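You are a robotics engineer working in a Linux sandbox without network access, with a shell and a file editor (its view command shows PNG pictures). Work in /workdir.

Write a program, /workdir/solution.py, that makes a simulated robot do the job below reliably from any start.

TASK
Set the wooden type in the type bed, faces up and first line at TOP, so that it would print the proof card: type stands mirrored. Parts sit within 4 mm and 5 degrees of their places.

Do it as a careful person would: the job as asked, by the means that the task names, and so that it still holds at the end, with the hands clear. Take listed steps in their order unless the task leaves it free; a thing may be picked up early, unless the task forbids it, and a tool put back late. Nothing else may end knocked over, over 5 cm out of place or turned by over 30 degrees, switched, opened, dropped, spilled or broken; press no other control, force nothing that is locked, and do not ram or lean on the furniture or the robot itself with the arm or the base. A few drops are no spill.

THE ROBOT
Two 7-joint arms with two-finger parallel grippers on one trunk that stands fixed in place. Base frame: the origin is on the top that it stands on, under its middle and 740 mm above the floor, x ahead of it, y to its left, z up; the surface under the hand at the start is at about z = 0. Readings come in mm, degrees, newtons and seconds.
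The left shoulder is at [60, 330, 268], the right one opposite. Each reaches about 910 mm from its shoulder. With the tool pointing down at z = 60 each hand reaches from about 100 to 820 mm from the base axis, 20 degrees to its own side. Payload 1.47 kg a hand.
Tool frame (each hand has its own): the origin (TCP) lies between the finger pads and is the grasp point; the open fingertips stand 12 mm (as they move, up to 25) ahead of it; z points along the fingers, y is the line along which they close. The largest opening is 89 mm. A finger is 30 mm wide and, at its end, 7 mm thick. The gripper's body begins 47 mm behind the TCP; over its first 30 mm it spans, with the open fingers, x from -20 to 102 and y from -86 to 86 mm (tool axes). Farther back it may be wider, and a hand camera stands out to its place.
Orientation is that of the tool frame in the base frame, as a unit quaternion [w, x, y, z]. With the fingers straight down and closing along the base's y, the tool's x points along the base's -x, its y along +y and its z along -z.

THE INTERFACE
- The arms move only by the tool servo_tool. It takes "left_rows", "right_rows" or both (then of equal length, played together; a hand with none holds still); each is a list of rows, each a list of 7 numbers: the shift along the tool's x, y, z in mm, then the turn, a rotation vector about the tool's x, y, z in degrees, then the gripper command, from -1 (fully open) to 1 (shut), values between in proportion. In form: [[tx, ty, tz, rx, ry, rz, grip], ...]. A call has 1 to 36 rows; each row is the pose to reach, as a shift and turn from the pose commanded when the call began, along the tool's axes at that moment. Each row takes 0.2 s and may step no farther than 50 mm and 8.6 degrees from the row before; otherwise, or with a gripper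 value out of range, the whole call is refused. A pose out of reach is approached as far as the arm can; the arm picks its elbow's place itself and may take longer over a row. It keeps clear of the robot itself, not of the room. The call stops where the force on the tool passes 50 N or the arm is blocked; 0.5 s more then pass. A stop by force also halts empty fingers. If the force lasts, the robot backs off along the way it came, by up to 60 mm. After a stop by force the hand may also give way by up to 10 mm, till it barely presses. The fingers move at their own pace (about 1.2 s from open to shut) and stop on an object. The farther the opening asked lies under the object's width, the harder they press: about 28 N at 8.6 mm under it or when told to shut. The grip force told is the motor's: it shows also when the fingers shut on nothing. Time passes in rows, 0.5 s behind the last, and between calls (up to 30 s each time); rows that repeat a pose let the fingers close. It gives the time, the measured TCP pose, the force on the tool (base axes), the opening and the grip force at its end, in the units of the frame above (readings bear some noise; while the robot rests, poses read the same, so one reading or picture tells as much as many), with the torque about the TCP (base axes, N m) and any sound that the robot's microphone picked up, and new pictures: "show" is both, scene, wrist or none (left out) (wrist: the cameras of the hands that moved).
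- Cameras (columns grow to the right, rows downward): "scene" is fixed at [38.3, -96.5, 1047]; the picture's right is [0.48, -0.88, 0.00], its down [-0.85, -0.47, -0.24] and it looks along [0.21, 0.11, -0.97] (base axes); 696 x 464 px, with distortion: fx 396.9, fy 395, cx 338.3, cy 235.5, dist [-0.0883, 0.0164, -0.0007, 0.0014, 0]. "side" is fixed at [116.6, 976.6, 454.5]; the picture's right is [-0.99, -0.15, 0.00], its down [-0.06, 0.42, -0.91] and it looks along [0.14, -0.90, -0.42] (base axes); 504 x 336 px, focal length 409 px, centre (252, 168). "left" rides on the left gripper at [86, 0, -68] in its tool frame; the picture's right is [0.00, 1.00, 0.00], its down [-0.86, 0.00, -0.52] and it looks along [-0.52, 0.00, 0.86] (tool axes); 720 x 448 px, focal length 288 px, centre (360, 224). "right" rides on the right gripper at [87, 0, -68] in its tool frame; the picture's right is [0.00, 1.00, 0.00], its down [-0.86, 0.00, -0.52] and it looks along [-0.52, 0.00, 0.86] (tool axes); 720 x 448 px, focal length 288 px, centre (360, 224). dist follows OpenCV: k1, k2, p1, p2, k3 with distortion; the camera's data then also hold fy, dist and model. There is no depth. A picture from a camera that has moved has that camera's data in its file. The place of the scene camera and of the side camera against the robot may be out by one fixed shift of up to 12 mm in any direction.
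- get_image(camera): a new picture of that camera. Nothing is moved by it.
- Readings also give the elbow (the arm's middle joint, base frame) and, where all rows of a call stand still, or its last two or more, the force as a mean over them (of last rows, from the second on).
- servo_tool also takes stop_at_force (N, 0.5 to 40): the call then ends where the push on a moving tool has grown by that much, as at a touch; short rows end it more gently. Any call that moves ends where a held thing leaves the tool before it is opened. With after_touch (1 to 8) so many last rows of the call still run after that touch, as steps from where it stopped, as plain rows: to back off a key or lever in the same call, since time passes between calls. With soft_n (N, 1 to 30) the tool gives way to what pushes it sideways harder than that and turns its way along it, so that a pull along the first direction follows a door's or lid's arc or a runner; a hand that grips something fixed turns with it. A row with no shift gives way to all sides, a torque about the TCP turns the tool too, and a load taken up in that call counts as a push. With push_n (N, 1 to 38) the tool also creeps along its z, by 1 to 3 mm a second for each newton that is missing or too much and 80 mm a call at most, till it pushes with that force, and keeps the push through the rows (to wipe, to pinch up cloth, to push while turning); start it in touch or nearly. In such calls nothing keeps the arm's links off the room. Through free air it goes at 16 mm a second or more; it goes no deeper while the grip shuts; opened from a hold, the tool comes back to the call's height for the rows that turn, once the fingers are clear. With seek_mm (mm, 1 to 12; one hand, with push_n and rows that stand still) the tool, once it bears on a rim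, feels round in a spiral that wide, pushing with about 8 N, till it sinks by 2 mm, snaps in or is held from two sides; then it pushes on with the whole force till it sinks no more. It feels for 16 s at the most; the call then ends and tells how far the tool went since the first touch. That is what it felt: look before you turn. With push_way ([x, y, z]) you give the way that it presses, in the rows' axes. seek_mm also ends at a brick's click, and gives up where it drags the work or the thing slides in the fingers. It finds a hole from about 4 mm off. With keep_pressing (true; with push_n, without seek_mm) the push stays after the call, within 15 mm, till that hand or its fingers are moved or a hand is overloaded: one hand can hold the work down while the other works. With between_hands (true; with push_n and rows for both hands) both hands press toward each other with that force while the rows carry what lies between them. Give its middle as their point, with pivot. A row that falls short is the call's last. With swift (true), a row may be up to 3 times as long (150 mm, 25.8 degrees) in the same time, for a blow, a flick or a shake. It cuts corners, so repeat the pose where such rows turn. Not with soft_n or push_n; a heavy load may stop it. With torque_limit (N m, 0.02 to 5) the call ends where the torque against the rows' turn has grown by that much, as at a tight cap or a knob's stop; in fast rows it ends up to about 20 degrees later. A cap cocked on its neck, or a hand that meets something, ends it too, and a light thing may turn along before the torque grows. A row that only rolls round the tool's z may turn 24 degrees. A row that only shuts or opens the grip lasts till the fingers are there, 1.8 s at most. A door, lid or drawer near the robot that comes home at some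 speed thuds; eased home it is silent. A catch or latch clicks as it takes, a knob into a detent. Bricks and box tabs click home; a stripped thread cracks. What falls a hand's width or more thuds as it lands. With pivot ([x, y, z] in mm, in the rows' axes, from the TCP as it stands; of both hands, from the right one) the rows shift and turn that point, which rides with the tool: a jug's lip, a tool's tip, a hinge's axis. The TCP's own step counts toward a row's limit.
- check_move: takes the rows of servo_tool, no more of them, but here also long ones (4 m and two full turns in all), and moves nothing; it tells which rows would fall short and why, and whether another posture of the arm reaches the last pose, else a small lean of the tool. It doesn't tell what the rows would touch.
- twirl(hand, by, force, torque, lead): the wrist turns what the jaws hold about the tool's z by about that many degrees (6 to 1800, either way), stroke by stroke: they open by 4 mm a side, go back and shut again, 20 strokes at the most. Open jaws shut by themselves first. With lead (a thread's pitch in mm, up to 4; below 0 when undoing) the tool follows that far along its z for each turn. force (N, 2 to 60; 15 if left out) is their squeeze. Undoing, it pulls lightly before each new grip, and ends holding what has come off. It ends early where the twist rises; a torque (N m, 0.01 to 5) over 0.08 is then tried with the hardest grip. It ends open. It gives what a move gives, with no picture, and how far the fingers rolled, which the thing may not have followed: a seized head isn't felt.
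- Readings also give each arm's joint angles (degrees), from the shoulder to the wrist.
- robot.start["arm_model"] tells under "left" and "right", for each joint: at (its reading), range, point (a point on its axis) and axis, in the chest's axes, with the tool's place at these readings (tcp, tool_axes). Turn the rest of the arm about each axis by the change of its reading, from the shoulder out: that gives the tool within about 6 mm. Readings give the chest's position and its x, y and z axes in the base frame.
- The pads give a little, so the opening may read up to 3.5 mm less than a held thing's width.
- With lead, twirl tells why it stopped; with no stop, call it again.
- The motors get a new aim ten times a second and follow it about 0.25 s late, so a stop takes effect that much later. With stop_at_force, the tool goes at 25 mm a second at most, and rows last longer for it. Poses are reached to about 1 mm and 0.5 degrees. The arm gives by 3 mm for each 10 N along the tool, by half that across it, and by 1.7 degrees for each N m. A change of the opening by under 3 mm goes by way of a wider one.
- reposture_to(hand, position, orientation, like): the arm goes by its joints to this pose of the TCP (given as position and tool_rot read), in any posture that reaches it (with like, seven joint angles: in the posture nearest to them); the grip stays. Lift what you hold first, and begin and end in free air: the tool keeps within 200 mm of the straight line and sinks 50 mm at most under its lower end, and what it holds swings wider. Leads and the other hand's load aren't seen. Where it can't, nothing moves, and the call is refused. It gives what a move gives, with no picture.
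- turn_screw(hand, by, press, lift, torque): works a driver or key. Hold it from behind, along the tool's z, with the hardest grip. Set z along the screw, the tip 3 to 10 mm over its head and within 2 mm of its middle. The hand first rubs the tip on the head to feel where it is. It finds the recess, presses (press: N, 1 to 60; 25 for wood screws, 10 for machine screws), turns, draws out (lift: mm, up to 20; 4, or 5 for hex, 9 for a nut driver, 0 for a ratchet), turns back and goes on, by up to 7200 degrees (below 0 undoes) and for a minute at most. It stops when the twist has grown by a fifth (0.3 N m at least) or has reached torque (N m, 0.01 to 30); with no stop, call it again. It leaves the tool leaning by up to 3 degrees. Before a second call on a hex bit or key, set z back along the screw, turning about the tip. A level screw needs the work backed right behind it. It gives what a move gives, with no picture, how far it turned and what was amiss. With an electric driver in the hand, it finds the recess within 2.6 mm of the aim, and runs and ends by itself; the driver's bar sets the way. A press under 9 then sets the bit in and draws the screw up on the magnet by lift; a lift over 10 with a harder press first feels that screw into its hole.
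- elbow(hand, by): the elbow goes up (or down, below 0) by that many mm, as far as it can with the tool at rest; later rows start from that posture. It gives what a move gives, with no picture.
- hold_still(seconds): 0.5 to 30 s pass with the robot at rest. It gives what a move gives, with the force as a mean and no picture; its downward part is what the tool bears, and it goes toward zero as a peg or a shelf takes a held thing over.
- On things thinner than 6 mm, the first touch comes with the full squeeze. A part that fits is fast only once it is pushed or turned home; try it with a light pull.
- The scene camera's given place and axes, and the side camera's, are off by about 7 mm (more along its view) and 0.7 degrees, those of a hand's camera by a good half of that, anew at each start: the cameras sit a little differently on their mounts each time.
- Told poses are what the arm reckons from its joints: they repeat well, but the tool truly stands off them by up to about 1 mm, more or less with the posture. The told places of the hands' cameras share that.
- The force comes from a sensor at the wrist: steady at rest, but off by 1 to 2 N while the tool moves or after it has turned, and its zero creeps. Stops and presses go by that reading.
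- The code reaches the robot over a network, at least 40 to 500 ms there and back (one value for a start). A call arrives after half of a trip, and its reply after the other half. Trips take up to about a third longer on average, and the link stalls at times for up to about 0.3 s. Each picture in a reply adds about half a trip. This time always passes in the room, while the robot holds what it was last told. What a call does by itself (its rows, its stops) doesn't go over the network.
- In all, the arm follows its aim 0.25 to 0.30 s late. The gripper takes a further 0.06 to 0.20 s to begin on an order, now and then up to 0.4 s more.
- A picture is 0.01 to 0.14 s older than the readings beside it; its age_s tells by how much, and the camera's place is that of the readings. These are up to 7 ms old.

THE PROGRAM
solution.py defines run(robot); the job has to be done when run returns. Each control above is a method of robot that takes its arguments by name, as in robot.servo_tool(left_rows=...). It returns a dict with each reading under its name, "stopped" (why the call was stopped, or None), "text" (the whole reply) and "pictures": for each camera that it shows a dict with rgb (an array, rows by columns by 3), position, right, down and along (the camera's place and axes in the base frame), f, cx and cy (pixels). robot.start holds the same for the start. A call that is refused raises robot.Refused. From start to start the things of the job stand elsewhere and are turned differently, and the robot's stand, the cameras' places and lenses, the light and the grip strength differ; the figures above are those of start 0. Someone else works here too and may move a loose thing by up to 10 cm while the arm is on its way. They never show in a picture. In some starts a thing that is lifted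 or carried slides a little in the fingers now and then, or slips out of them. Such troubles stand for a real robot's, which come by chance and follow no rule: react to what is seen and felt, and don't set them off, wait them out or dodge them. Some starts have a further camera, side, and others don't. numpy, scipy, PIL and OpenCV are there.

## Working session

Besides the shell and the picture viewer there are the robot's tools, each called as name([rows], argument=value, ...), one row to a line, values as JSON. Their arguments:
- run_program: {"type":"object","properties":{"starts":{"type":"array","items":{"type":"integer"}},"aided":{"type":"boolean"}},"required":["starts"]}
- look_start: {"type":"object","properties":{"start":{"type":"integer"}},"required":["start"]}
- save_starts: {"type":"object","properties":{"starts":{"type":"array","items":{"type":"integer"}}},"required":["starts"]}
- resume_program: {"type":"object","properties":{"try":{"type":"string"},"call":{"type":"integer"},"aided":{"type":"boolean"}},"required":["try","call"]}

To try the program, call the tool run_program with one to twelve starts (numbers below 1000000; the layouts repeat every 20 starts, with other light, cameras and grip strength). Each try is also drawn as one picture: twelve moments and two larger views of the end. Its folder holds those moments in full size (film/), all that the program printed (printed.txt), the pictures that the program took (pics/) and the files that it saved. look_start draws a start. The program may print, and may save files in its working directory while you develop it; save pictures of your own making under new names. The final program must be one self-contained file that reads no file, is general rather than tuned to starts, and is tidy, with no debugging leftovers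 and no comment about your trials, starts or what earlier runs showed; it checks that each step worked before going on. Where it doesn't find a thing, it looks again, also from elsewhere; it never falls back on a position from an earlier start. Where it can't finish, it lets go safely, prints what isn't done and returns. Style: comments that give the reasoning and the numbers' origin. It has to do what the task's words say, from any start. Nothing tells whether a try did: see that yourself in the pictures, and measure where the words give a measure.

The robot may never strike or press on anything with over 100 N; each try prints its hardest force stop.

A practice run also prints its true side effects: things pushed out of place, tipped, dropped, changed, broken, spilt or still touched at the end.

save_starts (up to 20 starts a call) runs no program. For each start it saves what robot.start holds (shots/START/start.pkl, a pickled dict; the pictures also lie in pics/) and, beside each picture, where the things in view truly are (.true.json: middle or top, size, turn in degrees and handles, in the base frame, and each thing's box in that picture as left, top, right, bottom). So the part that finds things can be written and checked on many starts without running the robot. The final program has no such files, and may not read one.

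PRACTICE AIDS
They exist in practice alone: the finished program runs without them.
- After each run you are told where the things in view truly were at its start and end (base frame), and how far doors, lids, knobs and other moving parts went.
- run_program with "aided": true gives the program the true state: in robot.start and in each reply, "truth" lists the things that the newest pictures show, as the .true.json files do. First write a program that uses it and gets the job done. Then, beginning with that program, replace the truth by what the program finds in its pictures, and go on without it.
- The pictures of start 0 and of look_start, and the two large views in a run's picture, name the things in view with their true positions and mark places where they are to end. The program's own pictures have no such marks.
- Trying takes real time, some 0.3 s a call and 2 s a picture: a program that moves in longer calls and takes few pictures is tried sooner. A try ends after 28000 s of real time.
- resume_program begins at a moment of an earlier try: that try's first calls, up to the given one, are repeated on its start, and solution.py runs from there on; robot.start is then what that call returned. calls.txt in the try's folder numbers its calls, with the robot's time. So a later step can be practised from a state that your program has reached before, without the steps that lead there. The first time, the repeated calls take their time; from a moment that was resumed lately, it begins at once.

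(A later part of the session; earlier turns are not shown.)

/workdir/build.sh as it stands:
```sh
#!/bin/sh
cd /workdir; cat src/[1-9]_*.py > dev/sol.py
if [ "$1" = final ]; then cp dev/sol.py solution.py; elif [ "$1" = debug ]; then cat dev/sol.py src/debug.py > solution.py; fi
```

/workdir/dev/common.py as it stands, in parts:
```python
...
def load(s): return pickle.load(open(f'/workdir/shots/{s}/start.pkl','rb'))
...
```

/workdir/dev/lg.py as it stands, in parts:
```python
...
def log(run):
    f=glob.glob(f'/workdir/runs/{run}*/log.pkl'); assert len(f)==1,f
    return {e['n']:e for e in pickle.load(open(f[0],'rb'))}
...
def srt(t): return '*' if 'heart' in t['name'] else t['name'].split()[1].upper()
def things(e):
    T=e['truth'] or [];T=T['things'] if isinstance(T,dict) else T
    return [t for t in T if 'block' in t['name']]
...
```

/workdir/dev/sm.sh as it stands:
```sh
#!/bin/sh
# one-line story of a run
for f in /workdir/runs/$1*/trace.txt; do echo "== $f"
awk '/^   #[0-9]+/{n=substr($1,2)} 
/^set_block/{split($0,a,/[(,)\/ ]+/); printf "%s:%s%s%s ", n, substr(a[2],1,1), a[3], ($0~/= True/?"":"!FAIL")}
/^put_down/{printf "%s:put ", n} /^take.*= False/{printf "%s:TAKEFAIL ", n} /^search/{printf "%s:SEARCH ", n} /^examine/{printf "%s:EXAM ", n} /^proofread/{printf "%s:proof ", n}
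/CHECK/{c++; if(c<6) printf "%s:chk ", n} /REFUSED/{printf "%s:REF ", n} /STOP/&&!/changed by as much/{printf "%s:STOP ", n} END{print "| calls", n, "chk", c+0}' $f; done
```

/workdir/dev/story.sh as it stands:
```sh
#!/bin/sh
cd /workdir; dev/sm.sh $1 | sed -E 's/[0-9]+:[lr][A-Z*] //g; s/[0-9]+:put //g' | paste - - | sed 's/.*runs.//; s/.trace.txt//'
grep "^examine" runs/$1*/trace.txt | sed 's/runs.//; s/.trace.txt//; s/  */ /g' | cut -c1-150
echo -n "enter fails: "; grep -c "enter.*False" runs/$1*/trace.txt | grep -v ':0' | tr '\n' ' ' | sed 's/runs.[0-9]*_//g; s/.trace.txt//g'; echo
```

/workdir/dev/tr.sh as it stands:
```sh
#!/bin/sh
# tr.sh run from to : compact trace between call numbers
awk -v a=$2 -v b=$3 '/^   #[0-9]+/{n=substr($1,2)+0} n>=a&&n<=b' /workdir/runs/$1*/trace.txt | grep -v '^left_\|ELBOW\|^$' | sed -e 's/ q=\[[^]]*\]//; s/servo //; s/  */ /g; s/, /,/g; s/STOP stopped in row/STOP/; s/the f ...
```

```bash
cd /workdir; dev/story.sh 016 | grep -v ':examine' | cut -c1-420; grep -h "^examine" runs/016*/trace.txt | grep -c .; grep "^examine" runs/016*/trace.txt | grep -- '-> None'; grep -h 'CHECK\|REFUSED\|NOROUTE' runs/016*/trace.txt | cut -c1-160 | head -20; rm -rf src_016; cp -r src src_016
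```

```text
016_start101	80:rE!FAIL 92:EXAM 92:SEARCH 101:STOP 102:rC!FAIL 105:SEARCH 120:EXAM 120:TAKEFAIL 128:STOP 129:rC!FAIL 132:SEARCH 146:EXAM 282:proof 282:lA!FAIL 294:EXAM 294:SEARCH 338:lT!FAIL 351:EXAM 351:SEARCH 363:lI!FAIL 375:EXAM 375:SEARCH 474:SEARCH 517:STOP 518:lA!FAIL 521:SEARCH 546:proof | calls 549 chk 0
016_start115	150:rR!FAIL 163:EXAM 163:SEARCH 249:rA!FAIL 281:EXAM 281:SEARCH 309:EXAM 309:SEARCH 333:lA!FAIL 351:EXAM 351:SEARCH 363:SEARCH 376:rA!FAIL 389:EXAM 389:SEARCH 585:proof | calls 588 chk 0
016_start118	76:SEARCH 193:lH!FAIL 205:EXAM 205:SEARCH 226:EXAM 248:EXAM 248:SEARCH 260:SEARCH 272:lH!FAIL 284:EXAM 284:SEARCH 306:lH!FAIL 318:EXAM 318:SEARCH 341:EXAM 341:SEARCH 366:EXAM 560:proof | calls 564 chk 0
016_start120	180:lE!FAIL 193:EXAM 193:SEARCH 205:SEARCH 235:lA!FAIL 250:EXAM 250:SEARCH 272:EXAM 272:SEARCH 296:EXAM 298:chk 318:EXAM 371:l*!FAIL 383:EXAM 383:SEARCH 396:lH!FAIL 409:EXAM 409:SEARCH 581:proof | calls 586 chk 1
016_start121	70:lH!FAIL 82:EXAM 82:SEARCH 128:lR!FAIL 140:EXAM 140:SEARCH 152:lF!FAIL 165:EXAM 165:SEARCH 251:rE!FAIL 265:EXAM 265:SEARCH 295:SEARCH 307:rT!FAIL 320:EXAM 320:SEARCH 456:proof | calls 460 chk 0
016_start122	215:lW!FAIL 228:EXAM 228:SEARCH 241:SEARCH 286:lE!FAIL 298:EXAM 298:SEARCH 321:EXAM 321:SEARCH 333:SEARCH 345:lE!FAIL 357:EXAM 357:SEARCH 379:EXAM 391:EXAM 391:SEARCH 402:EXAM 537:proof | calls 541 chk 0
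016_start123	64:rT!FAIL 81:EXAM 81:SEARCH 89:STOP 89:TAKEFAIL 101:EXAM 101:SEARCH 205:lR!FAIL 217:EXAM 217:SEARCH 243:EXAM 243:SEARCH 282:rH!FAIL 294:EXAM 294:SEARCH 328:lE!FAIL 342:EXAM 342:SEARCH 424:lH!FAIL 437:EXAM 437:SEARCH 563:proof | calls 567 chk 0
016_start124	58:STOP 59:rT!FAIL 77:EXAM 77:SEARCH 97:STOP 97:TAKEFAIL 100:SEARCH 182:STOP 183:rH!FAIL 186:SEARCH 285:SEARCH 297:lE!FAIL 309:EXAM 309:SEARCH 367:SEARCH 397:SEARCH 410:lH!FAIL 422:EXAM 422:SEARCH 484:STOP 484:TAKEFAIL 488:SEARCH 500:rI!FAIL 513:EXAM 513:SEARCH 528:EXAM 528:TAKEFAIL 542:EXAM 542:TAKEFAIL 556:EXAM 556:TAKEFAIL 623:proof | calls 626 chk 0
016_start125	121:lH!FAIL 134:EXAM 134:SEARCH 157:EXAM 279:lA!FAIL 291:EXAM 291:SEARCH 377:lR!FAIL 391:EXAM 391:SEARCH 413:EXAM 413:SEARCH 426:SEARCH 433:SEARCH 449:SEARCH 496:proof | calls 500 chk 0
016_start126	82:rH!FAIL 95:EXAM 95:SEARCH 108:SEARCH 136:rC!FAIL 149:EXAM 149:SEARCH 240:EXAM 240:SEARCH 253:SEARCH 313:SEARCH 322:STOP 322:TAKEFAIL 325:SEARCH 401:STOP 401:TAKEFAIL 404:SEARCH 479:proof | calls 483 chk 0
enter fails: start101:3 start115:1 
59
   #298 CHECK left hand would fall short: row 23, 24 (row 23: the arm would meet the other arm; short by 1.0 mm and 3.0 degrees; another posture of the arm reac
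   NOROUTE ([371.3 275.9 300.9]@180.0, [122.4 623.4 290. ]@78.0) 89.0 147.9
```

```bash
cd /workdir; dev/tr.sh 016_start124 510 575 200 | grep -v '^observe\|pic right\|^strays\|^search\|elbow'; echo; dev/tr.sh 016_start101 250 296 200 | grep -v '^observe\|pic \|^strays\|^search\|elbow'; cd dev; python - <<'E'
from lg import *
L=log('016_start124')
for n,e in L.items():
    if 500<n<570: print(n,e['state']['clock'],[(t['centre'],t['yaw'],t.get('tilt')) for t in things(e) if srt(t)=='I'])
L=log('016_start101')
for n,e in L.items():
    if 250<n<296: print(n,e['state']['clock'],[(srt(t),t['centre'],t['yaw'],t.get('tilt')) for t in things(e) if srt(t)in'AFR' and abs(t['centre'][0]-389)<20])
E
```

```text
 #512 r n=16 t=889.3 [297.0,95.4,115.2] F=[-0.1,-0.8,-0.1] w=88.8/0.0 
examine([321.3 90.4 14. ]) = None [2.5s] -> I[328.4 95.6 20.5]@-99.0up[0. 0.2 1. ]g0.7s0.75
choose((left,right)) = Grip(right I[328.4 95.6 20.5]@-99.0up[0. 0.2 1. ]g0.7s0.75 tool [322.1 87.5 43.7]@81.2 z[ 0.2 -0. -1. ] open 49.0 -> [0. 0. 1.]) 
 #514 r n=4 t=893.9 [296.9,95.3,115.1] F=[-0.1,-0.8,0.2] w=48.9/0.1 
 #516 r n=13 t=897.3 [313.6,88.7,84.8] F=[-0.1,-0.2,0.0] w=48.9/0.0 
 #517 r n=11 t=900.1 [321.1,87.4,49.7] F=[0.0,0.2,1.0] w=48.9/0.0 STOP 11 : force
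 #518 r n=5 t=901.7 [312.8,88.8,84.4] F=[0.0,-0.1,0.0] w=48.9/0.1 
 #520 r n=19 t=906.3 [343.4,75.4,114.7] F=[0.0,0.1,0.0] w=88.8/0.0 
 #523 r n=16 t=910.4 [341.9,117.5,114.5] F=[-0.1,0.0,0.0] w=88.8/0.1 
 #526 r n=16 t=914.6 [303.5,100.9,114.8] F=[0.0,-0.6,-0.1] w=88.8/0.1 
examine([328.4 95.6 20.5]) = None [2.1s] -> I[328. 95.7 20.1]@80.1up[-0. -0.2 1. ]g0.7s0.78
take(Grip(right I[328.4 95.6 20.5]@-99.0up[0. 0.2 1. ]g0.7s0.75 tool [322.1 87.5 43.7]@81.2 z[ 0.2 -0. -1. ] open 49.0 -> [0. 0. 1.])) = False [2.1s] 
choose((left,right)) = Grip(right I[328. 95.7 20.1]@80.1up[-0. -0.2 1. ]g0.7s0.78 tool [320.7 84.7 46. ]@82.8 z[ 0.2 0.2 -1. ] open 49.0 -> [0. 0. 1.]) 
 #529 r n=4 t=920.3 [303.5,101.0,114.7] F=[0.1,-0.6,0.0] w=48.9/0.2 
 #531 r n=13 t=923.7 [312.3,85.5,87.0] F=[0.1,0.0,0.3] w=48.9/0.1 
 #532 r n=11 t=926.6 [321.5,84.8,49.3] F=[0.0,0.0,1.1] w=48.9/0.2 STOP 11 : force
 #533 r n=5 t=928.2 [311.8,86.3,86.4] F=[0.3,-0.1,-0.2] w=48.9/0.0 
 #535 r n=19 t=932.8 [343.5,75.8,114.3] F=[0.0,0.1,-0.2] w=88.8/0.0 
 #538 r n=16 t=936.9 [340.8,116.9,114.9] F=[0.0,-0.1,-0.1] w=88.8/0.1 
 #541 r n=16 t=941.1 [303.3,100.2,114.9] F=[0.0,-0.8,0.1] w=88.8/0.0 
examine([328. 95.7 20.1]) = None [2.0s] -> I[328.1 95.7 20.5]@-99.4up[0. 0.2 1. ]g0.7s0.76
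take(Grip(right I[328. 95.7 20.1]@80.1up[-0. -0.2 1. ]g0.7s0.78 tool [320.7 84.7 46. ]@82.8 z[ 0.2 0.2 -1. ] open 49.0 -> [0. 0. 1.])) = False [2.0s] 
choose((left,right)) = Grip(right I[328.1 95.7 20.5]@-99.4up[0. 0.2 1. ]g0.7s0.76 tool [321.8 90.7 46.3]@78.5 z[ 0.2 -0.2 -1. ] open 49.0 -> [0. 0. 1.]) 
 #543 r n=4 t=945.7 [303.4,100.4,114.9] F=[0.0,-0.7,0.0] w=48.9/0.1 
 #545 r n=13 t=949.1 [313.5,92.5,87.8] F=[0.3,0.1,-0.1] w=48.9/0.0 
 #546 r n=11 t=952.0 [321.7,91.0,49.0] F=[0.4,0.1,0.9] w=48.9/0.0 STOP 11 : force
 #547 r n=5 t=953.7 [313.4,92.7,87.2] F=[-0.1,-0.3,-0.1] w=48.9/0.1 
 #549 r n=19 t=958.2 [343.5,76.7,114.9] F=[-0.3,0.2,0.2] w=88.8/0.0 
 #552 r n=16 t=962.4 [341.4,117.0,115.4] F=[-0.4,0.1,0.0] w=88.8/0.0 
 #555 r n=16 t=966.5 [303.7,100.7,114.8] F=[-0.5,-0.7,0.0] w=88.8/0.1 
examine([328.1 95.7 20.5]) = None [2.4s] -> I[328.5 95.8 20.8]@-100.5up[-0. 0.2 1. ]g0.7s0.75
take(Grip(right I[328.1 95.7 20.5]@-99.4up[0. 0.2 1. ]g0.7s0.76 tool [321.8 90.7 46.3]@78.5 z[ 0.2 -0.2 -1. ] open 49.0 -> [0. 0. 1.])) = False [2.4s] 
choose((left,right)) = Grip(right I[328.5 95.8 20.8]@-100.5up[-0. 0.2 1. ]g0.7s0.75 tool [319.8 88.3 49.3]@79.5 z[ 0.2 -0. -1. ] open 49.0 -> [0. 0. 1.]) 
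 #557 r n=4 t=971.1 [303.7,100.8,114.8] F=[-0.3,-0.6,0.1] w=48.9/0.1 
 #559 r n=13 t=974.5 [309.8,89.8,90.1] F=[-0.5,0.2,0.2] w=48.9/0.2 
 #560 r n=11 t=977.3 [320.0,88.8,50.8] F=[0.0,-1.2,3.1] w=48.9/0.1 
 #561 r n=4 t=979.4 [319.7,88.5,49.3] F=[0.2,-0.3,0.4] w=37.2/26.3 
 #562 r n=9 t=981.8 [309.9,90.3,89.9] F=[0.1,-0.3,0.0] w=37.2/27.1 
take(Grip(right I[328.5 95.8 20.8]@-100.5up[-0. 0.2 1. ]g0.7s0.75 tool [319.8 88.3 49.3]@79.5 z[ 0.2 -0. -1. ] open 49.0 -> [0. 0. 1.])) = True 
 #564 r n=6 t=983.9 [304.7,-57.5,81.6] F=[-0.2,-0.2,-0.3] w=37.2/27.1 
 #565 r n=16 t=987.3 [305.2,-57.6,40.4] F=[0.0,0.2,0.6] w=37.2/27.0 STOP 14 : force
 #566 r n=4 t=989.2 [305.2,-57.6,40.4] F=[0.0,0.1,0.3] w=48.9/0.0 
 #567 r n=5 t=990.8 [305.4,-57.9,82.6] F=[-0.2,0.1,0.2] w=48.9/0.0 
put_down(right,[0. 0. 1.]) = None 
choose((left,right)) = Grip(right I[308.3 -49.6 10.7]@-111.0g1.0s1.00 tool [304.5 -59.4 34.4]@69.0 open 49.0 -> I/L1/-1) 
 #569 r n=2 t=992.0 [305.0,-59.2,76.5] F=[0.2,-0.1,0.3] w=48.9/0.0 
choose((right)) = Grip(right I[308.5 -49.8 10.6]@-111.0g0.6s0.98 tool [304.7 -59.6 34.4]@69.0 open 49.0 -> I/L1/-1) 
 #571 r n=11 t=995.1 [305.1,-60.3,34.3] F=[-0.2,0.1,0.1] w=48.9/0.0 
 #572 r n=4 t=997.2 [304.8,-60.4,34.3] F=[-0.3,0.0,0.4] w=36.9/27.9 
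 #573 r n=5 t=998.8 [305.2,-60.1,77.2] F=[-0.2,-0.1,-0.4] w=36.9/27.9 
take(Grip(right I[308.5 -49.8 10.6]@-111.0g0.6s0.98 tool [304.7 -59.6 34.4]@69.0 open 49.0 -> I/L1/-1)) = True 
 #575 r n=6 t=1000.8 [328.7,89.0,72.7] F=[0.0,0.1,-0.3] w=36.9/27.2 

 #250 l n=5 t=424.6 [389.0,158.6,81.9] F=[0.2,0.0,-0.1] w=43.9/0.0 
set_block(left,F/L0/-1) = None = True
choose((left,right)) = Grip(left A[352. 492.8 10.6]@65.9g1.1s0.97 tool [352. 492.8 34.4]@65.9 open 49.0 -> A/L0/0) 
 #253 l n=12 t=427.9 [351.5,492.5,76.2] F=[0.1,0.1,-0.2] w=48.7/0.1 
choose((left)) = Grip(left A[352.8 492.6 10.6]@66.0g0.7s0.98 tool [352.8 492.6 34.4]@66.0 open 49.0 -> A/L0/0) 
 #255 l n=11 t=430.9 [353.2,492.6,34.5] F=[-0.2,0.0,0.1] w=48.7/0.1 
 #256 l n=4 t=433.0 [353.0,492.5,34.4] F=[-0.3,-0.2,0.4] w=36.7/27.9 
 #257 l n=5 t=434.6 [353.2,492.7,76.4] F=[0.0,0.0,-0.2] w=36.7/28.1 
take(Grip(left A[352.8 492.6 10.6]@66.0g0.7s0.98 tool [352.8 492.6 34.4]@66.0 open 49.0 -> A/L0/0)) = True 
 #259 l n=21 t=439.5 [389.1,134.8,72.5] F=[0.0,-0.1,-0.3] w=36.7/28.1 
sight_held(left,view) = True A d [0.75,0.88,0.7] [-0.0,1.0,0.1] s 0.927
 #261 l n=11 t=442.2 [389.3,142.5,66.3] F=[0.0,-0.5,1.1] w=36.7/28.0 STOP 9 : force
enter(left) = False 
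put_in(left,A/L0/0,[328.3 131.6 -0.3]@-90.0,0) = False 
 #262 l n=3 t=443.4 [389.1,142.6,73.5] F=[-0.2,-0.3,-0.4] w=36.7/27.9 
 #264 l n=3 t=444.9 [389.0,136.1,73.0] F=[0.0,-0.3,-0.5] w=36.7/28.0 
sight_held(left,view) = True A d [0.06,-0.4,0.06] [-0.0,0.1,-0.0] s 0.910
 #266 l n=12 t=448.2 [389.1,131.4,62.1] F=[-0.8,0.2,3.0] w=36.7/27.7 
 #267 l n=14 t=450.6 [389.7,129.5,63.0] F=[0.3,0.2,-0.2] w=36.7/28.3 STOP 9 : force
enter(left) = False 
put_in(left,A/L0/0,[328.6 131.5 -0.3]@-90.1,1) = False 
 #268 l n=4 t=452.0 [389.4,129.6,75.8] F=[0.0,-0.2,-0.5] w=36.7/27.9 
 #270 l n=2 t=453.0 [388.7,135.4,73.5] F=[0.1,-0.2,-0.4] w=36.7/28.1 
sight_held(left,view) = True A d [0.1,0.19,0.09] [-0.0,-0.0,0.1] s 0.926
 #272 l n=12 t=455.6 [389.4,142.0,68.2] F=[0.1,-0.1,0.4] w=36.7/27.6 STOP 9 : force
enter(left) = False 
put_in(left,A/L0/0,[328.4 131.2 -0.4]@-90.0,2) = False 
 #273 l n=3 t=456.8 [389.2,142.0,74.8] F=[0.1,0.2,-0.4] w=36.7/27.6 
INJECT 7 7 [387.8 311.1 77.3]
 #275 l n=11 t=460.9 [386.9,311.4,76.2] F=[-0.1,0.0,0.0] w=0.0/22.8 
 #276 l n=3 t=462.1 [387.6,311.4,89.9] F=[0.1,-0.1,-0.1] w=0.0/21.9 
put_down(left,[0. 0. 1.]) = None 
 #278 l n=7 t=464.2 [328.5,157.6,97.5] F=[0.3,0.2,0.0] w=88.8/0.1 
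 #281 l n=26 t=470.2 [328.1,102.5,96.5] F=[0.1,0.1,-0.3] w=88.8/0.0 
proofread() = None FORME T[0.2 0.2] F[2.8 0.2] R[-0.2 0.2] C[-0.4 0. ] *[0.4 0.4] H[0.4 0.2] E[-6.7 -0.2] H[-0. -0.2]
set_block(left,A/L0/0) = None = False
 #284 l n=19 t=474.9 [354.7,80.2,190.5] F=[0.0,0.0,0.0] w=88.8/0.0 
 #287 l n=12 t=478.1 [379.5,283.7,114.9] F=[0.2,-0.1,0.2] w=88.8/0.1 
 #290 l n=16 t=482.1 [415.7,304.9,114.8] F=[-0.1,-0.1,-0.2] w=88.8/0.1 
 #293 l n=16 t=486.1 [382.5,331.3,114.4] F=[0.4,0.2,-0.1] w=88.8/0.0 
examine([389.8 306.6 14. ]) = None [2.3s] -> A[388.8 310.7 10.7]@-68.8g0.7s0.73
choose((left,right)) = Grip(left F[388.6 163.8 16.6]@-89.8g1.1s0.96 tool [388.6 158.8 40.4]@90.2 open 49.0 -> F/L0/-1) 
 #295 l n=4 t=490.4 [382.6,331.3,114.4] F=[0.3,0.1,0.0] w=48.7/0.0 
503 875.6 [([328.0, 96.0, 21.0], -99.0, 14)]
506 879.9 [([328.0, 96.0, 21.0], -99.0, 14)]
510 885.2 [([328.0, 96.0, 21.0], -99.0, 14)]
513 889.3 [([328.0, 96.0, 21.0], -99.0, 14)]
521 906.3 [([328.0, 96.0, 21.0], -99.0, 14)]
524 910.4 [([328.0, 96.0, 21.0], -99.0, 14)]
528 915.9 [([328.0, 96.0, 21.0], -99.0, 14)]
536 932.8 [([328.0, 96.0, 21.0], -99.0, 14)]
539 936.9 [([328.0, 96.0, 21.0], -99.0, 14)]
542 941.1 [([328.0, 96.0, 21.0], -99.0, 14)]
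550 958.2 [([328.0, 96.0, 21.0], -99.0, 14)]
553 962.4 [([328.0, 96.0, 21.0], -99.0, 14)]
556 966.5 [([328.0, 96.0, 21.0], -99.0, 14)]
251 424.6 [('F', [389.0, 166.0, 18.0], -90.0, 0), ('R', [389.0, 101.0, 18.0], -90.0, 0)]
254 427.9 [('F', [389.0, 166.0, 18.0], -90.0, 0), ('R', [389.0, 101.0, 18.0], -90.0, 0)]
260 439.5 [('F', [389.0, 166.0, 18.0], -90.0, 0), ('A', [389.0, 136.0, 47.0], -90.0, 0), ('R', [389.0, 101.0, 18.0], -90.0, 0)]
265 444.9 [('F', [389.0, 166.0, 18.0], -90.0, 0), ('A', [389.0, 137.0, 48.0], -90.0, 1), ('R', [389.0, 101.0, 18.0], -90.0, 0)]
271 453.0 [('F', [389.0, 163.0, 18.0], -90.0, 0), ('A', [389.0, 136.0, 49.0], -90.0, 1), ('R', [389.0, 101.0, 18.0], -90.0, 0)]
279 464.2 [('F', [389.0, 163.0, 18.0], -90.0, 0), ('A', [389.0, 310.0, 12.0], -68.0, 0), ('R', [389.0, 101.0, 18.0], -90.0, 0)]
282 470.2 [('F', [389.0, 163.0, 18.0], -90.0, 0), ('A', [389.0, 310.0, 12.0], -68.0, 0), ('R', [389.0, 101.0, 18.0], -90.0, 0)]
285 474.9 [('F', [389.0, 163.0, 18.0], -90.0, 0), ('A', [389.0, 310.0, 12.0], -68.0, 0), ('R', [389.0, 101.0, 18.0], -90.0, 0)]
288 478.1 [('F', [389.0, 163.0, 18.0], -90.0, 0), ('A', [389.0, 310.0, 12.0], -68.0, 0), ('R', [389.0, 101.0, 18.0], -90.0, 0)]
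291 482.1 [('F', [389.0, 163.0, 18.0], -90.0, 0), ('A', [389.0, 310.0, 12.0], -68.0, 0), ('R', [389.0, 101.0, 18.0], -90.0, 0)]
294 486.1 [('F', [389.0, 163.0, 18.0], -90.0, 0), ('A', [389.0, 310.0, 12.0], -68.0, 0), ('R', [389.0, 101.0, 18.0], -90.0, 0)]
```

```bash
cd /workdir; grep "^calibrate" runs/016_start101/trace.txt runs/014_start101/trace.txt | cut -c1-200; dev/tr.sh 016_start101 236 272 330 | grep -v 'pic \|^strays\|^search\|elbow' | head -32; dev/tr.sh 016_start101 296 336 200 | grep -v '^observe\|pic \|^strays\|^search\|elbow\|^take'; cd dev; python lg.py 016_start101 251 260
```

```text
runs/016_start101/trace.txt:calibrate(left) = None [0.2s] mount [ 2.82 -3.37 -1.96  0.23  0.18  0.02] bed [328.6 130.6   0. ]@-90.0
runs/016_start101/trace.txt:calibrate(right) = None [0.2s] mount [ 3.   -3.9  -3.98  0.08  0.28  0.05] bed [328.6 129.9   0. ]@-89.6
runs/014_start101/trace.txt:calibrate(left) = None [0.2s] mount [ 2.9  -3.1  -2.04  0.23  0.17  0.02] bed [328.5 130.8   0. ]@-90.1
runs/014_start101/trace.txt:calibrate(right) = None [0.2s] mount [ 2.87 -3.68 -3.91  0.1   0.28  0.05] bed [328.7 130.    0. ]@-89.6
 #237 l n=24 t=399.1 [352.8,-60.2,76.2] F=[-0.1,-0.2,0.0] w=48.7/0.1 
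observe(view) = (A[461.7 -86.5 10.6]@40.1g0.6s0.95,F[352.5 -63.8 10.6]@97.8g0.7s0.98) 
choose((left)) = Grip(left F[352.5 -63.8 10.6]@97.8g0.7s0.98 tool [351.8 -58.9 34.4]@-82.2 open 49.0 -> F/L0/-1) 
 #239 l n=11 t=402.1 [352.3,-58.5,34.0] F=[0.0,-0.1,0.2] w=48.7/0.0 
 #240 l n=4 t=404.1 [352.3,-58.5,34.1] F=[0.1,0.1,0.2] w=36.7/27.0 
 #241 l n=5 t=405.7 [351.7,-59.3,76.1] F=[0.0,0.0,-0.1] w=36.7/27.2 
take(Grip(left F[352.5 -63.8 10.6]@97.8g0.7s0.98 tool [351.8 -58.9 34.4]@-82.2 open 49.0 -> F/L0/-1)) = True 
 #243 l n=24 t=411.2 [388.2,157.0,71.7] F=[0.2,-0.2,0.0] w=36.7/26.7 
sight_held(left,view) = True F d [0.8,-0.43,1.21] [-0.0,-1.3,0.1] s 0.957
observe(view) = (*[329. 192.3 16.7]@-90.0g0.6s0.99,C[389.2 69. 16.7]@-89.5g1.2s0.96,H[328.7 156.5 16.6]@-89.2g0.7s0.94,T[388.5 193.6 16.6]@-89.8g0.5s0.99) 
 #245 l n=12 t=414.4 [384.9,156.0,47.7] F=[0.2,0.1,-0.1] w=36.7/26.7 
 #246 l n=13 t=417.6 [388.8,156.0,43.0] F=[1.7,-0.8,0.0] w=36.7/26.7 
enter(left) = True 
 #247 l n=6 t=419.4 [388.8,158.6,43.6] F=[1.0,-1.1,0.1] w=36.7/27.4 STOP 6 : force
 #248 l n=6 t=421.2 [388.9,158.7,40.2] F=[0.3,-0.7,0.4] w=36.7/27.8 STOP 6 : force
put_in(left,F/L0/-1,[328.5 130.3 0.1]@-90.1,0) = True 
 #249 l n=4 t=423.0 [388.9,158.7,40.2] F=[0.2,-0.1,0.3] w=43.9/0.0 
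 #250 l n=5 t=424.6 [389.0,158.6,81.9] F=[0.2,0.0,-0.1] w=43.9/0.0 
observe(view) = (I[183.8 21.7 10.7]@-100.0g2.0s0.97,C[389.3 68.9 16.7]@-89.4g1.2s0.96,R[389.2 101.5 16.6]@-89.4g1.0s0.97,*[328.9 192.2 16.7]@-90.3g0.6s0.99,H[328.7 156.3 16.6]@-89.3g0.7s0.95,T[388.5 193.7 16.6]@-89.6g0.5s0.99,F[388.1 166.4 16.6]@-89.6g0.6s0.97) 
set_block(left,F/L0/-1) = None = True
choose((left,right)) = Grip(left A[352. 492.8 10.6]@65.9g1.1s0.97 tool [352. 492.8 34.4]@65.9 open 49.0 -> A/L0/0) 
 #253 l n=12 t=427.9 [351.5,492.5,76.2] F=[0.1,0.1,-0.2] w=48.7/0.1 
observe(view) = (A[352.8 492.6 10.6]@66.0g0.7s0.98) 
choose((left)) = Grip(left A[352.8 492.6 10.6]@66.0g0.7s0.98 tool [352.8 492.6 34.4]@66.0 open 49.0 -> A/L0/0) 
 #255 l n=11 t=430.9 [353.2,492.6,34.5] F=[-0.2,0.0,0.1] w=48.7/0.1 
 #256 l n=4 t=433.0 [353.0,492.5,34.4] F=[-0.3,-0.2,0.4] w=36.7/27.9 
 #257 l n=5 t=434.6 [353.2,492.7,76.4] F=[0.0,0.0,-0.2] w=36.7/28.1 
take(Grip(left A[352.8 492.6 10.6]@66.0g0.7s0.98 tool [352.8 492.6 34.4]@66.0 open 49.0 -> A/L0/0)) = True 
 #259 l n=21 t=439.5 [389.1,134.8,72.5] F=[0.0,-0.1,-0.3] w=36.7/28.1 
sight_held(left,view) = True A d [0.75,0.88,0.7] [-0.0,1.0,0.1] s 0.927
observe(view) = (C[389.1 69.1 16.7]@-89.9g0.4s0.97,E[268.8 103.5 16.7]@-88.7g0.7s0.94,R[389. 101.2 16.6]@-89.5g0.5s0.98) 
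 #261 l n=11 t=442.2 [389.3,142.5,66.3] F=[0.0,-0.5,1.1] w=36.7/28.0 STOP 9 : force
 #297 l n=7 t=492.4 [388.3,157.3,82.5] F=[0.1,0.1,0.1] w=48.7/0.0 
choose((left)) = None 
choose((left,right)) = Grip(left A[388.8 310.7 10.7]@-68.8g0.7s0.73 tool [388.8 310.7 34.4]@111.2 open 49.0 -> A/L0/0) 
 #300 l n=6 t=494.6 [388.8,311.9,76.6] F=[0.1,0.1,-0.2] w=48.7/0.0 
 #301 l n=11 t=497.4 [388.7,310.3,34.4] F=[0.3,0.1,0.3] w=48.7/0.0 
 #302 l n=4 t=499.4 [389.2,310.4,34.6] F=[0.1,-0.1,0.3] w=36.7/27.0 
 #303 l n=5 t=501.0 [388.9,310.7,76.5] F=[0.0,-0.1,-0.6] w=36.7/26.9 
 #305 l n=7 t=503.1 [388.7,133.5,73.0] F=[-0.1,0.3,-0.2] w=36.7/27.1 
sight_held(left,view) = True A d [0.09,-0.45,0.09] [-0.1,-0.3,0.0] s 0.951
 #307 l n=12 t=506.3 [389.0,137.4,60.9] F=[-0.1,-0.2,0.0] w=36.7/27.0 
 #308 l n=13 t=509.5 [389.6,133.9,56.0] F=[0.0,2.6,0.7] w=36.7/26.9 
enter(left) = True 
 #309 l n=11 t=512.4 [385.1,134.0,47.8] F=[-0.3,3.4,0.8] w=36.7/26.6 
 #310 l n=13 t=515.6 [389.0,133.8,43.4] F=[-0.3,4.0,1.6] w=36.7/26.9 
enter(left) = True 
 #311 l n=6 t=517.3 [389.2,134.0,40.7] F=[0.5,1.7,0.6] w=36.7/27.5 STOP 6 : force
put_in(left,A/L0/0,[328.7 130.2 -0.2]@-90.1,0) = True 
 #312 l n=4 t=518.9 [389.2,134.0,40.7] F=[0.2,0.1,0.0] w=43.9/0.0 
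 #313 l n=5 t=520.5 [389.2,133.8,82.5] F=[0.0,-0.2,-0.2] w=43.9/0.1 
set_block(left,A/L0/0) = None = True
choose((left,right)) = Grip(left T[ 95.2 -195.3 10.6]@17.7g1.4s0.99 tool [ 100.4 -193.6 33.9]@-162.3 z[-0.4 -0.1 -0.9] open 49.0 -> [0. 0. 1.]) 
 #316 l n=36 t=529.0 [100.4,-194.3,75.4] F=[0.2,0.0,-0.2] w=48.7/0.0 
 #317 l n=1 t=529.8 [100.4,-194.0,75.1] F=[0.5,-0.1,0.1] w=48.7/0.1 
choose((left)) = Grip(left T[ 94.2 -195.1 10.6]@17.1g0.6s0.98 tool [ 99.5 -193.5 33.9]@-162.9 z[-0.4 -0.1 -0.9] open 49.0 -> [0. 0. 1.]) 
 #320 l n=11 t=534.5 [99.5,-193.7,33.6] F=[-0.1,-0.1,-0.1] w=48.7/0.1 
 #321 l n=4 t=536.6 [99.4,-193.6,33.5] F=[-0.2,-0.1,0.1] w=36.7/27.9 
 #322 l n=5 t=538.2 [99.4,-193.1,75.2] F=[0.1,-0.1,-0.4] w=36.7/28.5 
 #324 l n=5 t=539.9 [195.3,-128.6,75.4] F=[-0.2,0.1,-0.2] w=36.7/27.9 
 #325 l n=16 t=543.4 [195.1,-128.6,33.5] F=[0.2,0.2,0.8] w=36.7/27.5 STOP 15 : force
 #326 l n=4 t=545.2 [195.1,-128.6,33.5] F=[0.0,0.2,0.1] w=48.7/0.0 
 #327 l n=5 t=546.8 [195.3,-127.9,75.5] F=[0.0,0.1,0.4] w=48.7/0.0 
put_down(left,[0. 0. 1.]) = None 
choose((left,right)) = Grip(left T[ 190.3 -131.1 10.7]@28.6g1.0s1.00 tool [ 192.9 -129.7 34.4]@28.6 open 49.0 -> T/L1/-1) 
 #329 l n=25 t=552.5 [193.1,-130.0,76.6] F=[-0.1,-0.1,0.2] w=48.7/0.1 
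choose((left)) = Grip(left T[ 190.1 -130.1 10.6]@28.7g0.7s0.98 tool [ 192.8 -128.7 34.4]@28.7 open 49.0 -> T/L1/-1) 
 #331 l n=11 t=555.4 [192.8,-128.7,34.3] F=[0.3,0.2,-0.3] w=48.7/0.1 
 #332 l n=4 t=557.5 [192.8,-129.2,34.4] F=[-0.1,0.5,0.4] w=36.7/26.9 
 #333 l n=5 t=559.1 [192.9,-128.1,76.8] F=[0.0,0.0,-0.3] w=36.7/27.0 
INJECT 17 17 [328.7 119.4 72.4]
 #335 l n=21 t=565.2 [328.4,119.2,72.2] F=[0.2,0.0,-0.1] w=0.0/22.9 
sight_held(left,view) = False T d [0.0,0.0,0.0] [0.0,0.0,0.0] s 1.000
```

View /workdir/out/s.png

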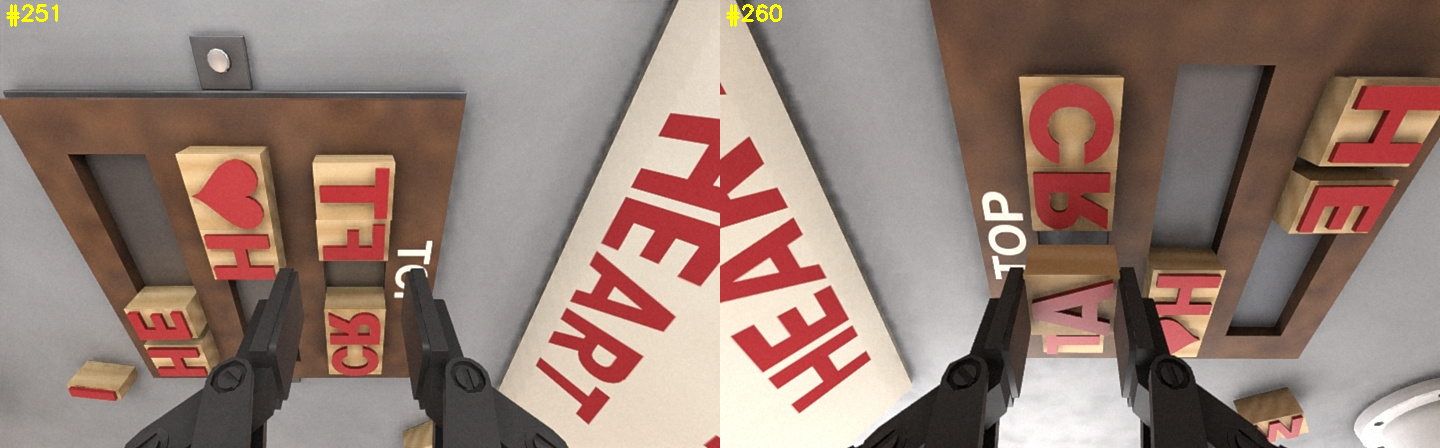

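```bash
cd /workdir; ./build.sh; cat > dev/lint.py <<'E'
import ast,re,collections,sys
s=open(sys.argv[1]).read();t=ast.parse(s)
used=collections.Counter()
for n in ast.walk(t):
    if isinstance(n,ast.Name) and isinstance(n.ctx,ast.Load): used[n.id]+=1
    if isinstance(n,ast.Attribute) and isinstance(n.ctx,ast.Load): used[n.attr]+=1
for n in ast.walk(t):
    if isinstance(n,(ast.FunctionDef,ast.ClassDef)) and not used[n.name] and not n.name.startswith('__'): print('unused def',n.name)
    if isinstance(n,ast.Attribute) and isinstance(n.ctx,ast.Store) and not used[n.attr]: print('unused attr',n.attr,n.lineno)
    if isinstance(n,ast.Name) and isinstance(n.ctx,ast.Store) and not used[n.id] and n.id!='_': print('unused name',n.id,n.lineno)
    if isinstance(n,(ast.Import,ast.ImportFrom)):
        for a in n.names:
            if not used[a.asname or a.name]: print('unused import',a.name)
    if isinstance(n,ast.FunctionDef):
        L={x.id for x in ast.walk(n) if isinstance(x,ast.Name) and isinstance(x.ctx,ast.Load)}
        for x in [a.arg for a in n.args.args]+[x.id for x in ast.walk(n) if isinstance(x,ast.Name) and isinstance(x.ctx,ast.Store)]:
            if x not in L and x not in('_','self'): print('unused local',n.name,x)
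for i,l in enumerate(s.split('\n'),1):
    if len(l)>120: print('long',i,len(l),l.strip()[:130])
    if l!=l.rstrip(): print('trail',i)
print('triple blank',[s[:m.start()].count('\n') for m in re.finditer(r'\n\n\n\n',s)])
print(len(s.split('\n')))
E
python dev/lint.py dev/sol.py; grep -n -i "start\b\|starts\|trial\|\brun\b\|runs\|tries\|earlier" dev/sol.py | grep '#\|"""' ; cd dev; python - <<'E'
import pickle,glob,numpy as np
for f in sorted(glob.glob('/workdir/runs/*/log.pkl')):
    try: L=pickle.load(open(f,'rb'))
    except Exception as e: continue
    c=[t['centre'] for e in L if isinstance(e,dict) and e.get('truth') for t in (e['truth']['things'] if isinstance(e['truth'],dict) else e['truth']) if 'card' in t['name']]
    if c and np.ptp(c,axis=0).max()>1: print(f,np.ptp(c,axis=0))
print('done')
E
```

```text
unused def run
long 323 121 """Whether the fingers leave a face free, and no less than 24 mm of it: the stem of an H or T looks like an I."""
long 605 122 self.gain = np.array([((seen - known) ** 2 - (seen - stuff[:, None]) ** 2).sum(0) for stuff in np.eye(2)]) * clear
long 1011 125 """After a stop the commanded pose is only known to 2 mm.  In free air the tool shows it, but for sticking joints."""
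long 1186 121 if moved or bare and view.grain(old.pose.p) < max(1.5, old.grain) and not self.hidden(view, old.pose.p, old):
long 1372 123 for up, axis, flip, pitch in product(sides, (1, 0, 2), (1, -1), (0, 12, -12, 22, -22, 30, -30, 37, -37, -45, -53)):
long 1453 123 for group, allow in ((astray, 0), (astray, -2), (wanted, 0), (wanted, -2), (in_the_way, 0), (astray + wanted, -4)):
long 1630 123 tools = (Pose(R, point * (1, 1, 0) + R[:, 0] * back + Z * z) for back, z in ((25, 115), (70, 150), (110, 230)))
long 1821 121 clear = [tools for tools in ways if room.slack(arm, [room.bed @ bed.inv @ t for t in tools], arm.width) > -2]
triple blank [210]
1913
29:# heart).  Rings run anticlockwise round the ink; '|' begins a counter.
781:# robot.start['arm_model'] with all joints turned to zero: each joint's offset
986:        """Run through tool poses; False if the arm was stopped or fell short."""
1064:    """A line's places from left to right.  Type stands mirrored, so the text runs from right to left.
/workdir/runs/013_start67/log.pkl [26. 37.  3.]
/workdir/runs/014_start106/log.pkl [4. 4. 0.]
done
```

```bash
cd /workdir/dev; python - <<'E'
import pickle,glob,numpy as np
for f in ('013_start67','014_start106'):
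    L=pickle.load(open(f'/workdir/runs/{f}/log.pkl','rb'));last={}
    for e in L:
        for t in (e['truth']['things'] if isinstance(e['truth'],dict) else e['truth']):
            if 'block' not in t['name']:
                k=(tuple(t.get('centre') or t.get('top') or ()),t.get('yaw'),t.get('tilt'))
                if last.get(t['name'])!=k and ('card' in t['name'] or t['name'] in last): print(f,e['n'],e['cam'],e['state']['clock'],t['name'],k)
                last[t['name']]=k
    print(list(last))
E
```

```text
013_start67 15 left 32.7 proof card ((473.0, -46.0, 107.0), -130.0, 0)
013_start67 97 right 179.4 leaflet ((697.0, -244.0, 133.0), 51.0, 0)
013_start67 100 right 184.4 leaflet ((667.0, -166.0, 133.0), 39.0, 0)
013_start67 104 right 191.1 leaflet ((664.0, -164.0, 133.0), 39.0, 0)
013_start67 108 right 197.6 leaflet ((625.0, -147.0, 133.0), 44.0, 0)
013_start67 126 right 241.6 leaflet ((608.0, -139.0, 133.0), 48.0, 0)
013_start67 129 right 249.6 leaflet ((595.0, -140.0, 133.0), 45.0, 0)
013_start67 132 right 253.8 proof card ((447.0, -9.0, 110.0), -137.0, 2)
013_start67 136 right 259.1 proof card ((450.0, -13.0, 107.0), -138.0, 0)
013_start67 139 right 262.7 proof card ((470.0, -24.0, 107.0), -138.0, 0)
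013_start67 142 right 267.9 proof card ((471.0, -24.0, 107.0), -138.0, 0)
['proof card', 'leaflet', 'hour hand']
014_start106 13 left 27.3 proof card ((603.0, -125.0, 107.0), -97.0, 0)
014_start106 101 right 172.9 proof card ((607.0, -129.0, 107.0), -95.0, 0)
['proof card']
```

```bash
cd /workdir; python - <<'E'
import pickle
L=pickle.load(open('/workdir/runs/014_start106/log.pkl','rb'))
print([(e['n'],t['centre']) for e in L if e['n']<104 for t in (e['truth']['things'] if isinstance(e['truth'],dict) else e['truth']) if 'card' in t['name']])
E
grep -h "^take_stock\|^survey" runs/014_start106/trace.txt | cut -c1-120; awk '/^   #[0-9]+/{n=substr($1,2)+0} n>=48&&n<=104' runs/014_start106/trace.txt | grep -v '^observe\|^take(' | sed 's/  */ /g; s/, /,/g' | cut -c1-170
```

```text
[(13, [603.0, -125.0, 107.0]), (19, [603.0, -125.0, 107.0]), (22, [603.0, -125.0, 107.0]), (26, [603.0, -125.0, 107.0]), (37, [603.0, -125.0, 107.0]), (41, [603.0, -125.0, 107.0]), (45, [603.0, -125.0, 107.0]), (48, [603.0, -125.0, 107.0]), (54, [603.0, -125.0, 107.0]), (60, [603.0, -125.0, 107.0]), (67, [603.0, -125.0, 107.0]), (80, [603.0, -125.0, 107.0]), (85, [603.0, -125.0, 107.0]), (91, [603.0, -125.0, 107.0]), (98, [603.0, -125.0, 107.0]), (101, [607.0, -129.0, 107.0])]
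take_stock(view) = None [0.3s] card mid [ 613.8 -125.2    0. ]@-96.0 missing [] n 15
survey() = None [2.6s] card mid [ 613.8 -125.2    0. ]@-96.0 missing [] (*[354.8  17.1  10.7]@7.2g1.0s0.98, W[368.6 180.
take_stock(view) = None [0.4s] card mid [ 613.8 -125.2    0. ]@-96.0 missing [] n 15
 #48 pic right
calibrate(right) = None [0.2s] mount [-3.58 0.72 8. 0.24 0.11 0.05] bed [ 329.1 -169.4 0. ]@-89.6
take_stock(view) = None [0.3s] card mid [ 613.8 -125.2 0. ]@-96.0 missing [] n 15
survey() = None [2.6s] card mid [ 613.8 -125.2 0. ]@-96.0 missing [] (*[354.8 17.1 10.7]@7.2g1.0s0.98,W[368.6 180.3 10.7]@169.8g1.2s0.97,H[192.3 167.8 10.6]@-154.4g1.4s0.
choose((left,right)) = Grip(right *[354.8 17.1 10.7]@7.2g1.0s0.98 tool [354.8 17.1 34.4]@-172.8 z[ 0. -0. -1.] open 49.0 -> */L1/-1) [0.0s] 
 #49 servo r n=4 t=85.9 [329.8,-141.4,96.5] F=[-0.2,0.5,0.2] w=48.8/0.1 q=[7,-5,36,144,-14,54,143] 
 #51 servo r n=33 t=93.3 [354.9,-1.1,78.1] F=[-0.5,0.5,-0.2] w=48.8/0.0 q=[4,13,45,132,-17,41,-96] 
 #52 servo r n=5 t=95.0 [355.2,17.2,76.5] F=[-0.2,0.3,0.3] w=48.8/0.1 q=[-2,18,52,130,-22,40,-122] 
 #53 elbow r n=0 t=96.2 [354.2,16.9,76.0] F=[-0.2,0.4,0.1] w=48.8/0.2 q=[10,14,40,131,-14,39,-127] 
 #54 pic right
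choose((right)) = Grip(right *[355. 16.2 10.7]@8.4g0.6s0.97 tool [355. 16.2 34.4]@-171.6 z[ 0. -0. -1.] open 49.0 -> */L1/-1) [0.0s] 
 #55 servo r n=11 t=99.3 [355.0,15.9,34.7] F=[0.0,-0.1,0.1] w=48.8/0.0 q=[13,21,36,131,-22,34,-123] 
 #56 servo r n=4 t=101.3 [354.8,15.9,34.6] F=[-0.1,-0.2,0.2] w=37.2/27.7 q=[13,21,36,131,-22,33,-123] 
 #57 servo r n=4 t=102.8 [354.6,16.5,75.9] F=[-0.1,-0.1,-0.4] w=37.2/28.1 q=[9,14,40,131,-15,39,-128] 
 #59 servo r n=14 t=106.4 [329.1,-111.3,72.1] F=[-0.2,0.2,-0.2] w=37.2/28.2 q=[6,-7,34,153,8,33,-57] 
 #60 pic right
sight_held(right,view) = True [0.1s] * d [0.38,0.22,0.36] [0.0,-0.9,0.0] s 0.976
 #61 servo r n=12 t=109.9 [324.4,-112.2,47.9] F=[0.1,-0.2,-0.3] w=37.2/27.4 q=[2,-7,41,162,-5,15,-43] 
 #62 servo r n=13 t=113.2 [328.9,-112.5,43.5] F=[0.8,0.4,0.2] w=36.7/28.0 q=[4,-2,36,155,4,26,-55] 
enter(right) = True [0.0s] 
 #63 servo r n=7 t=115.2 [328.9,-108.8,43.4] F=[0.9,-0.6,-0.1] w=36.7/28.2 q=[4,-1,36,154,2,26,-53] STOP stopped in row 7 (right hand): the force on the tool changed by a
 #64 servo r n=6 t=116.9 [328.9,-109.0,40.5] F=[0.0,0.0,0.3] w=36.7/28.1 q=[4,0,36,154,1,25,-52] STOP stopped in row 5 (right hand): the force on the tool changed by as m
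put_in(right,*/L1/-1,[ 329.1 -169.8 0. ]@-89.6,0) = True [0.0s] 
 #65 servo r n=4 t=118.9 [328.9,-109.0,40.5] F=[-0.1,0.1,-0.3] w=44.0/0.0 q=[4,0,36,154,1,25,-52] 
 #66 servo r n=5 t=120.5 [328.6,-109.3,82.5] F=[-0.1,0.1,-0.3] w=44.0/0.0 q=[6,-10,35,153,10,35,-59] 
 #67 pic right
set_block(right,*/L1/-1) = True [0.3s] 
choose((left,right)) = Grip(right H[192.3 167.8 10.6]@-154.4g1.4s0.96 tool [191. 167.1 34.4]@25.6 z[-0. 0. -1.] open 49.0 -> H/L1/-1) [0.0s] 
 #69 servo r n=12 t=124.0 [190.2,167.2,77.2] F=[0.0,0.3,-0.1] w=48.8/0.0 q=[41,25,36,117,-20,45,64] 
 #70 elbow r n=0 t=125.2 [190.7,166.8,77.3] F=[0.1,-0.2,-0.2] w=48.8/0.1 q=[52,22,24,117,-13,43,58] 
 #71 pic right
choose((right)) = Grip(right H[191.3 166.2 10.7]@-153.4g0.6s0.97 tool [190. 165.6 34.4]@26.6 z[-0. 0. -1.] open 49.0 -> H/L1/-1) [0.0s] 
 #72 servo r n=11 t=128.4 [189.9,165.6,34.6] F=[-0.2,0.2,0.0] w=48.8/0.0 q=[53,27,22,118,-16,38,60] 
 #73 servo r n=4 t=130.5 [189.9,165.6,34.7] F=[-0.1,0.2,0.0] w=36.7/27.3 q=[53,27,22,118,-16,38,60] 
 #74 servo r n=4 t=132.0 [189.4,165.4,76.6] F=[-0.3,0.1,-0.3] w=36.7/28.1 q=[52,22,25,118,-13,43,58] 
 #76 servo r n=13 t=134.5 [313.9,-19.5,73.7] F=[0.0,-0.1,-0.6] w=0.0/17.6 q=[25,3,25,143,-2,34,-12] STOP stopped in row 9 (right hand): the held thing left the tool; the 
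 #77 servo r n=3 t=135.8 [312.7,-18.0,89.5] F=[0.1,0.1,0.1] w=0.0/17.5 q=[26,0,26,142,0,37,-14] 
set_block(right,H/L1/-1) = False [0.0s] 
 #79 servo r n=4 t=137.4 [334.1,8.2,190.8] F=[0.1,0.1,-0.4] w=81.3/0.0 q=[25,-10,25,136,7,46,-5] 
 #80 pic right
strays(view) = () [0.0s] 
search() = True [0.1s] 
choose((left,right)) = Grip(right H[250.7 99.8 10.7]@-136.3g1.0s0.97 tool [249.6 98.7 34.4]@43.7 z[-0. 0. -1.] open 49.0 -> H/L1/-1) [0.0s] 
 #81 servo r n=4 t=139.8 [334.2,8.4,190.9] F=[0.0,-0.1,0.1] w=48.8/0.0 q=[25,-10,25,136,7,46,-5] 
 #83 servo r n=6 t=141.8 [249.5,99.2,77.2] F=[-0.1,0.0,-0.1] w=48.8/0.1 q=[35,15,31,128,-12,40,31] 
 #84 elbow r n=0 t=142.8 [249.1,99.0,77.1] F=[0.1,0.1,-0.1] w=48.8/0.0 q=[35,15,31,128,-12,40,31] 
 #85 pic right
choose((right)) = Grip(right H[251.4 99.2 10.7]@-136.3g0.6s0.97 tool [250.4 98.2 34.4]@43.7 z[-0. 0. -1.] open 49.0 -> H/L1/-1) [0.0s] 
 #86 servo r n=11 t=146.0 [249.8,98.4,34.4] F=[0.0,-0.2,0.2] w=48.8/0.0 q=[37,21,28,129,-18,34,35] 
 #87 servo r n=4 t=148.1 [249.8,98.6,34.8] F=[0.0,-0.1,0.6] w=37.2/27.6 q=[37,21,28,128,-18,34,35] 
 #88 servo r n=5 t=149.8 [250.2,98.2,76.3] F=[0.2,0.1,0.0] w=37.2/28.2 q=[35,15,31,128,-12,39,31] 
 #90 servo r n=10 t=152.6 [328.4,-149.0,72.2] F=[0.0,0.0,0.0] w=37.2/27.4 q=[15,-11,20,158,7,33,-62] 
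 #91 pic right
sight_held(right,view) = True [0.0s] H d [0.31,-0.15,0.28] [0.0,-0.5,-0.1] s 0.951
 #92 servo r n=12 t=156.0 [324.9,-149.6,47.9] F=[0.2,-0.2,-0.2] w=37.2/27.4 q=[11,-10,27,166,-3,15,-50] 
 #93 servo r n=13 t=159.3 [328.5,-149.1,42.6] F=[1.1,0.3,0.3] w=37.2/28.2 q=[13,-5,21,159,5,25,-60] 
enter(right) = True [0.0s] 
 #94 servo r n=7 t=161.4 [328.6,-146.0,43.3] F=[0.2,-0.9,0.0] w=37.2/28.1 q=[14,-5,22,158,4,26,-59] STOP stopped in row 7 (right hand): the force on the tool changed by a
 #95 servo r n=6 t=163.1 [328.8,-145.7,40.7] F=[0.0,-0.1,0.4] w=37.2/27.6 q=[13,-4,22,158,4,25,-59] STOP stopped in row 5 (right hand): the force on the tool changed by a
put_in(right,H/L1/-1,[ 328.7 -170. 0.1]@-89.7,0) = True [0.0s] 
 #96 servo r n=4 t=164.8 [328.8,-145.7,40.7] F=[0.2,0.1,0.2] w=44.0/0.2 q=[13,-4,22,158,4,25,-59] 
 #97 servo r n=5 t=166.6 [328.2,-146.2,82.5] F=[0.0,0.0,0.1] w=44.0/0.0 q=[15,-13,20,157,8,35,-62] 
 #98 pic right
set_block(right,H/L1/-1) = True [0.3s] 
choose((left,right)) = Grip(right C[ 542.6 -365.1 10.7]@82.5g1.4s0.98 tool [ 542.6 -365.1 34.4]@-97.5 z[-0. 0. -1.] open 49.0 -> C/L0/1) [0.0s] 
 #100 servo r n=26 t=172.9 [542.5,-365.4,76.6] F=[0.0,0.2,0.0] w=48.8/0.1 q=[-3,16,-1,124,1,40,93] 
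 #101 pic right
choose((right)) = Grip(right C[ 543.4 -365.1 10.7]@82.4g0.6s0.98 tool [ 543.4 -365.1 34.4]@-97.6 z[-0. 0. -1.] open 49.0 -> C/L0/1) [0.0s] 
 #102 servo r n=11 t=176.0 [543.5,-365.3,34.5] F=[0.0,-0.1,0.0] w=48.8/0.1 q=[-3,21,-1,125,1,34,92] 
 #103 servo r n=4 t=178.1 [543.6,-365.3,34.7] F=[0.0,-0.1,0.1] w=37.2/28.2 q=[-3,21,-1,125,1,34,92] 
 #104 servo r n=5 t=179.8 [543.6,-365.5,76.1] F=[0.0,-0.4,-0.4] w=37.2/28.4 q=[-3,16,-2,124,1,40,93] 
```

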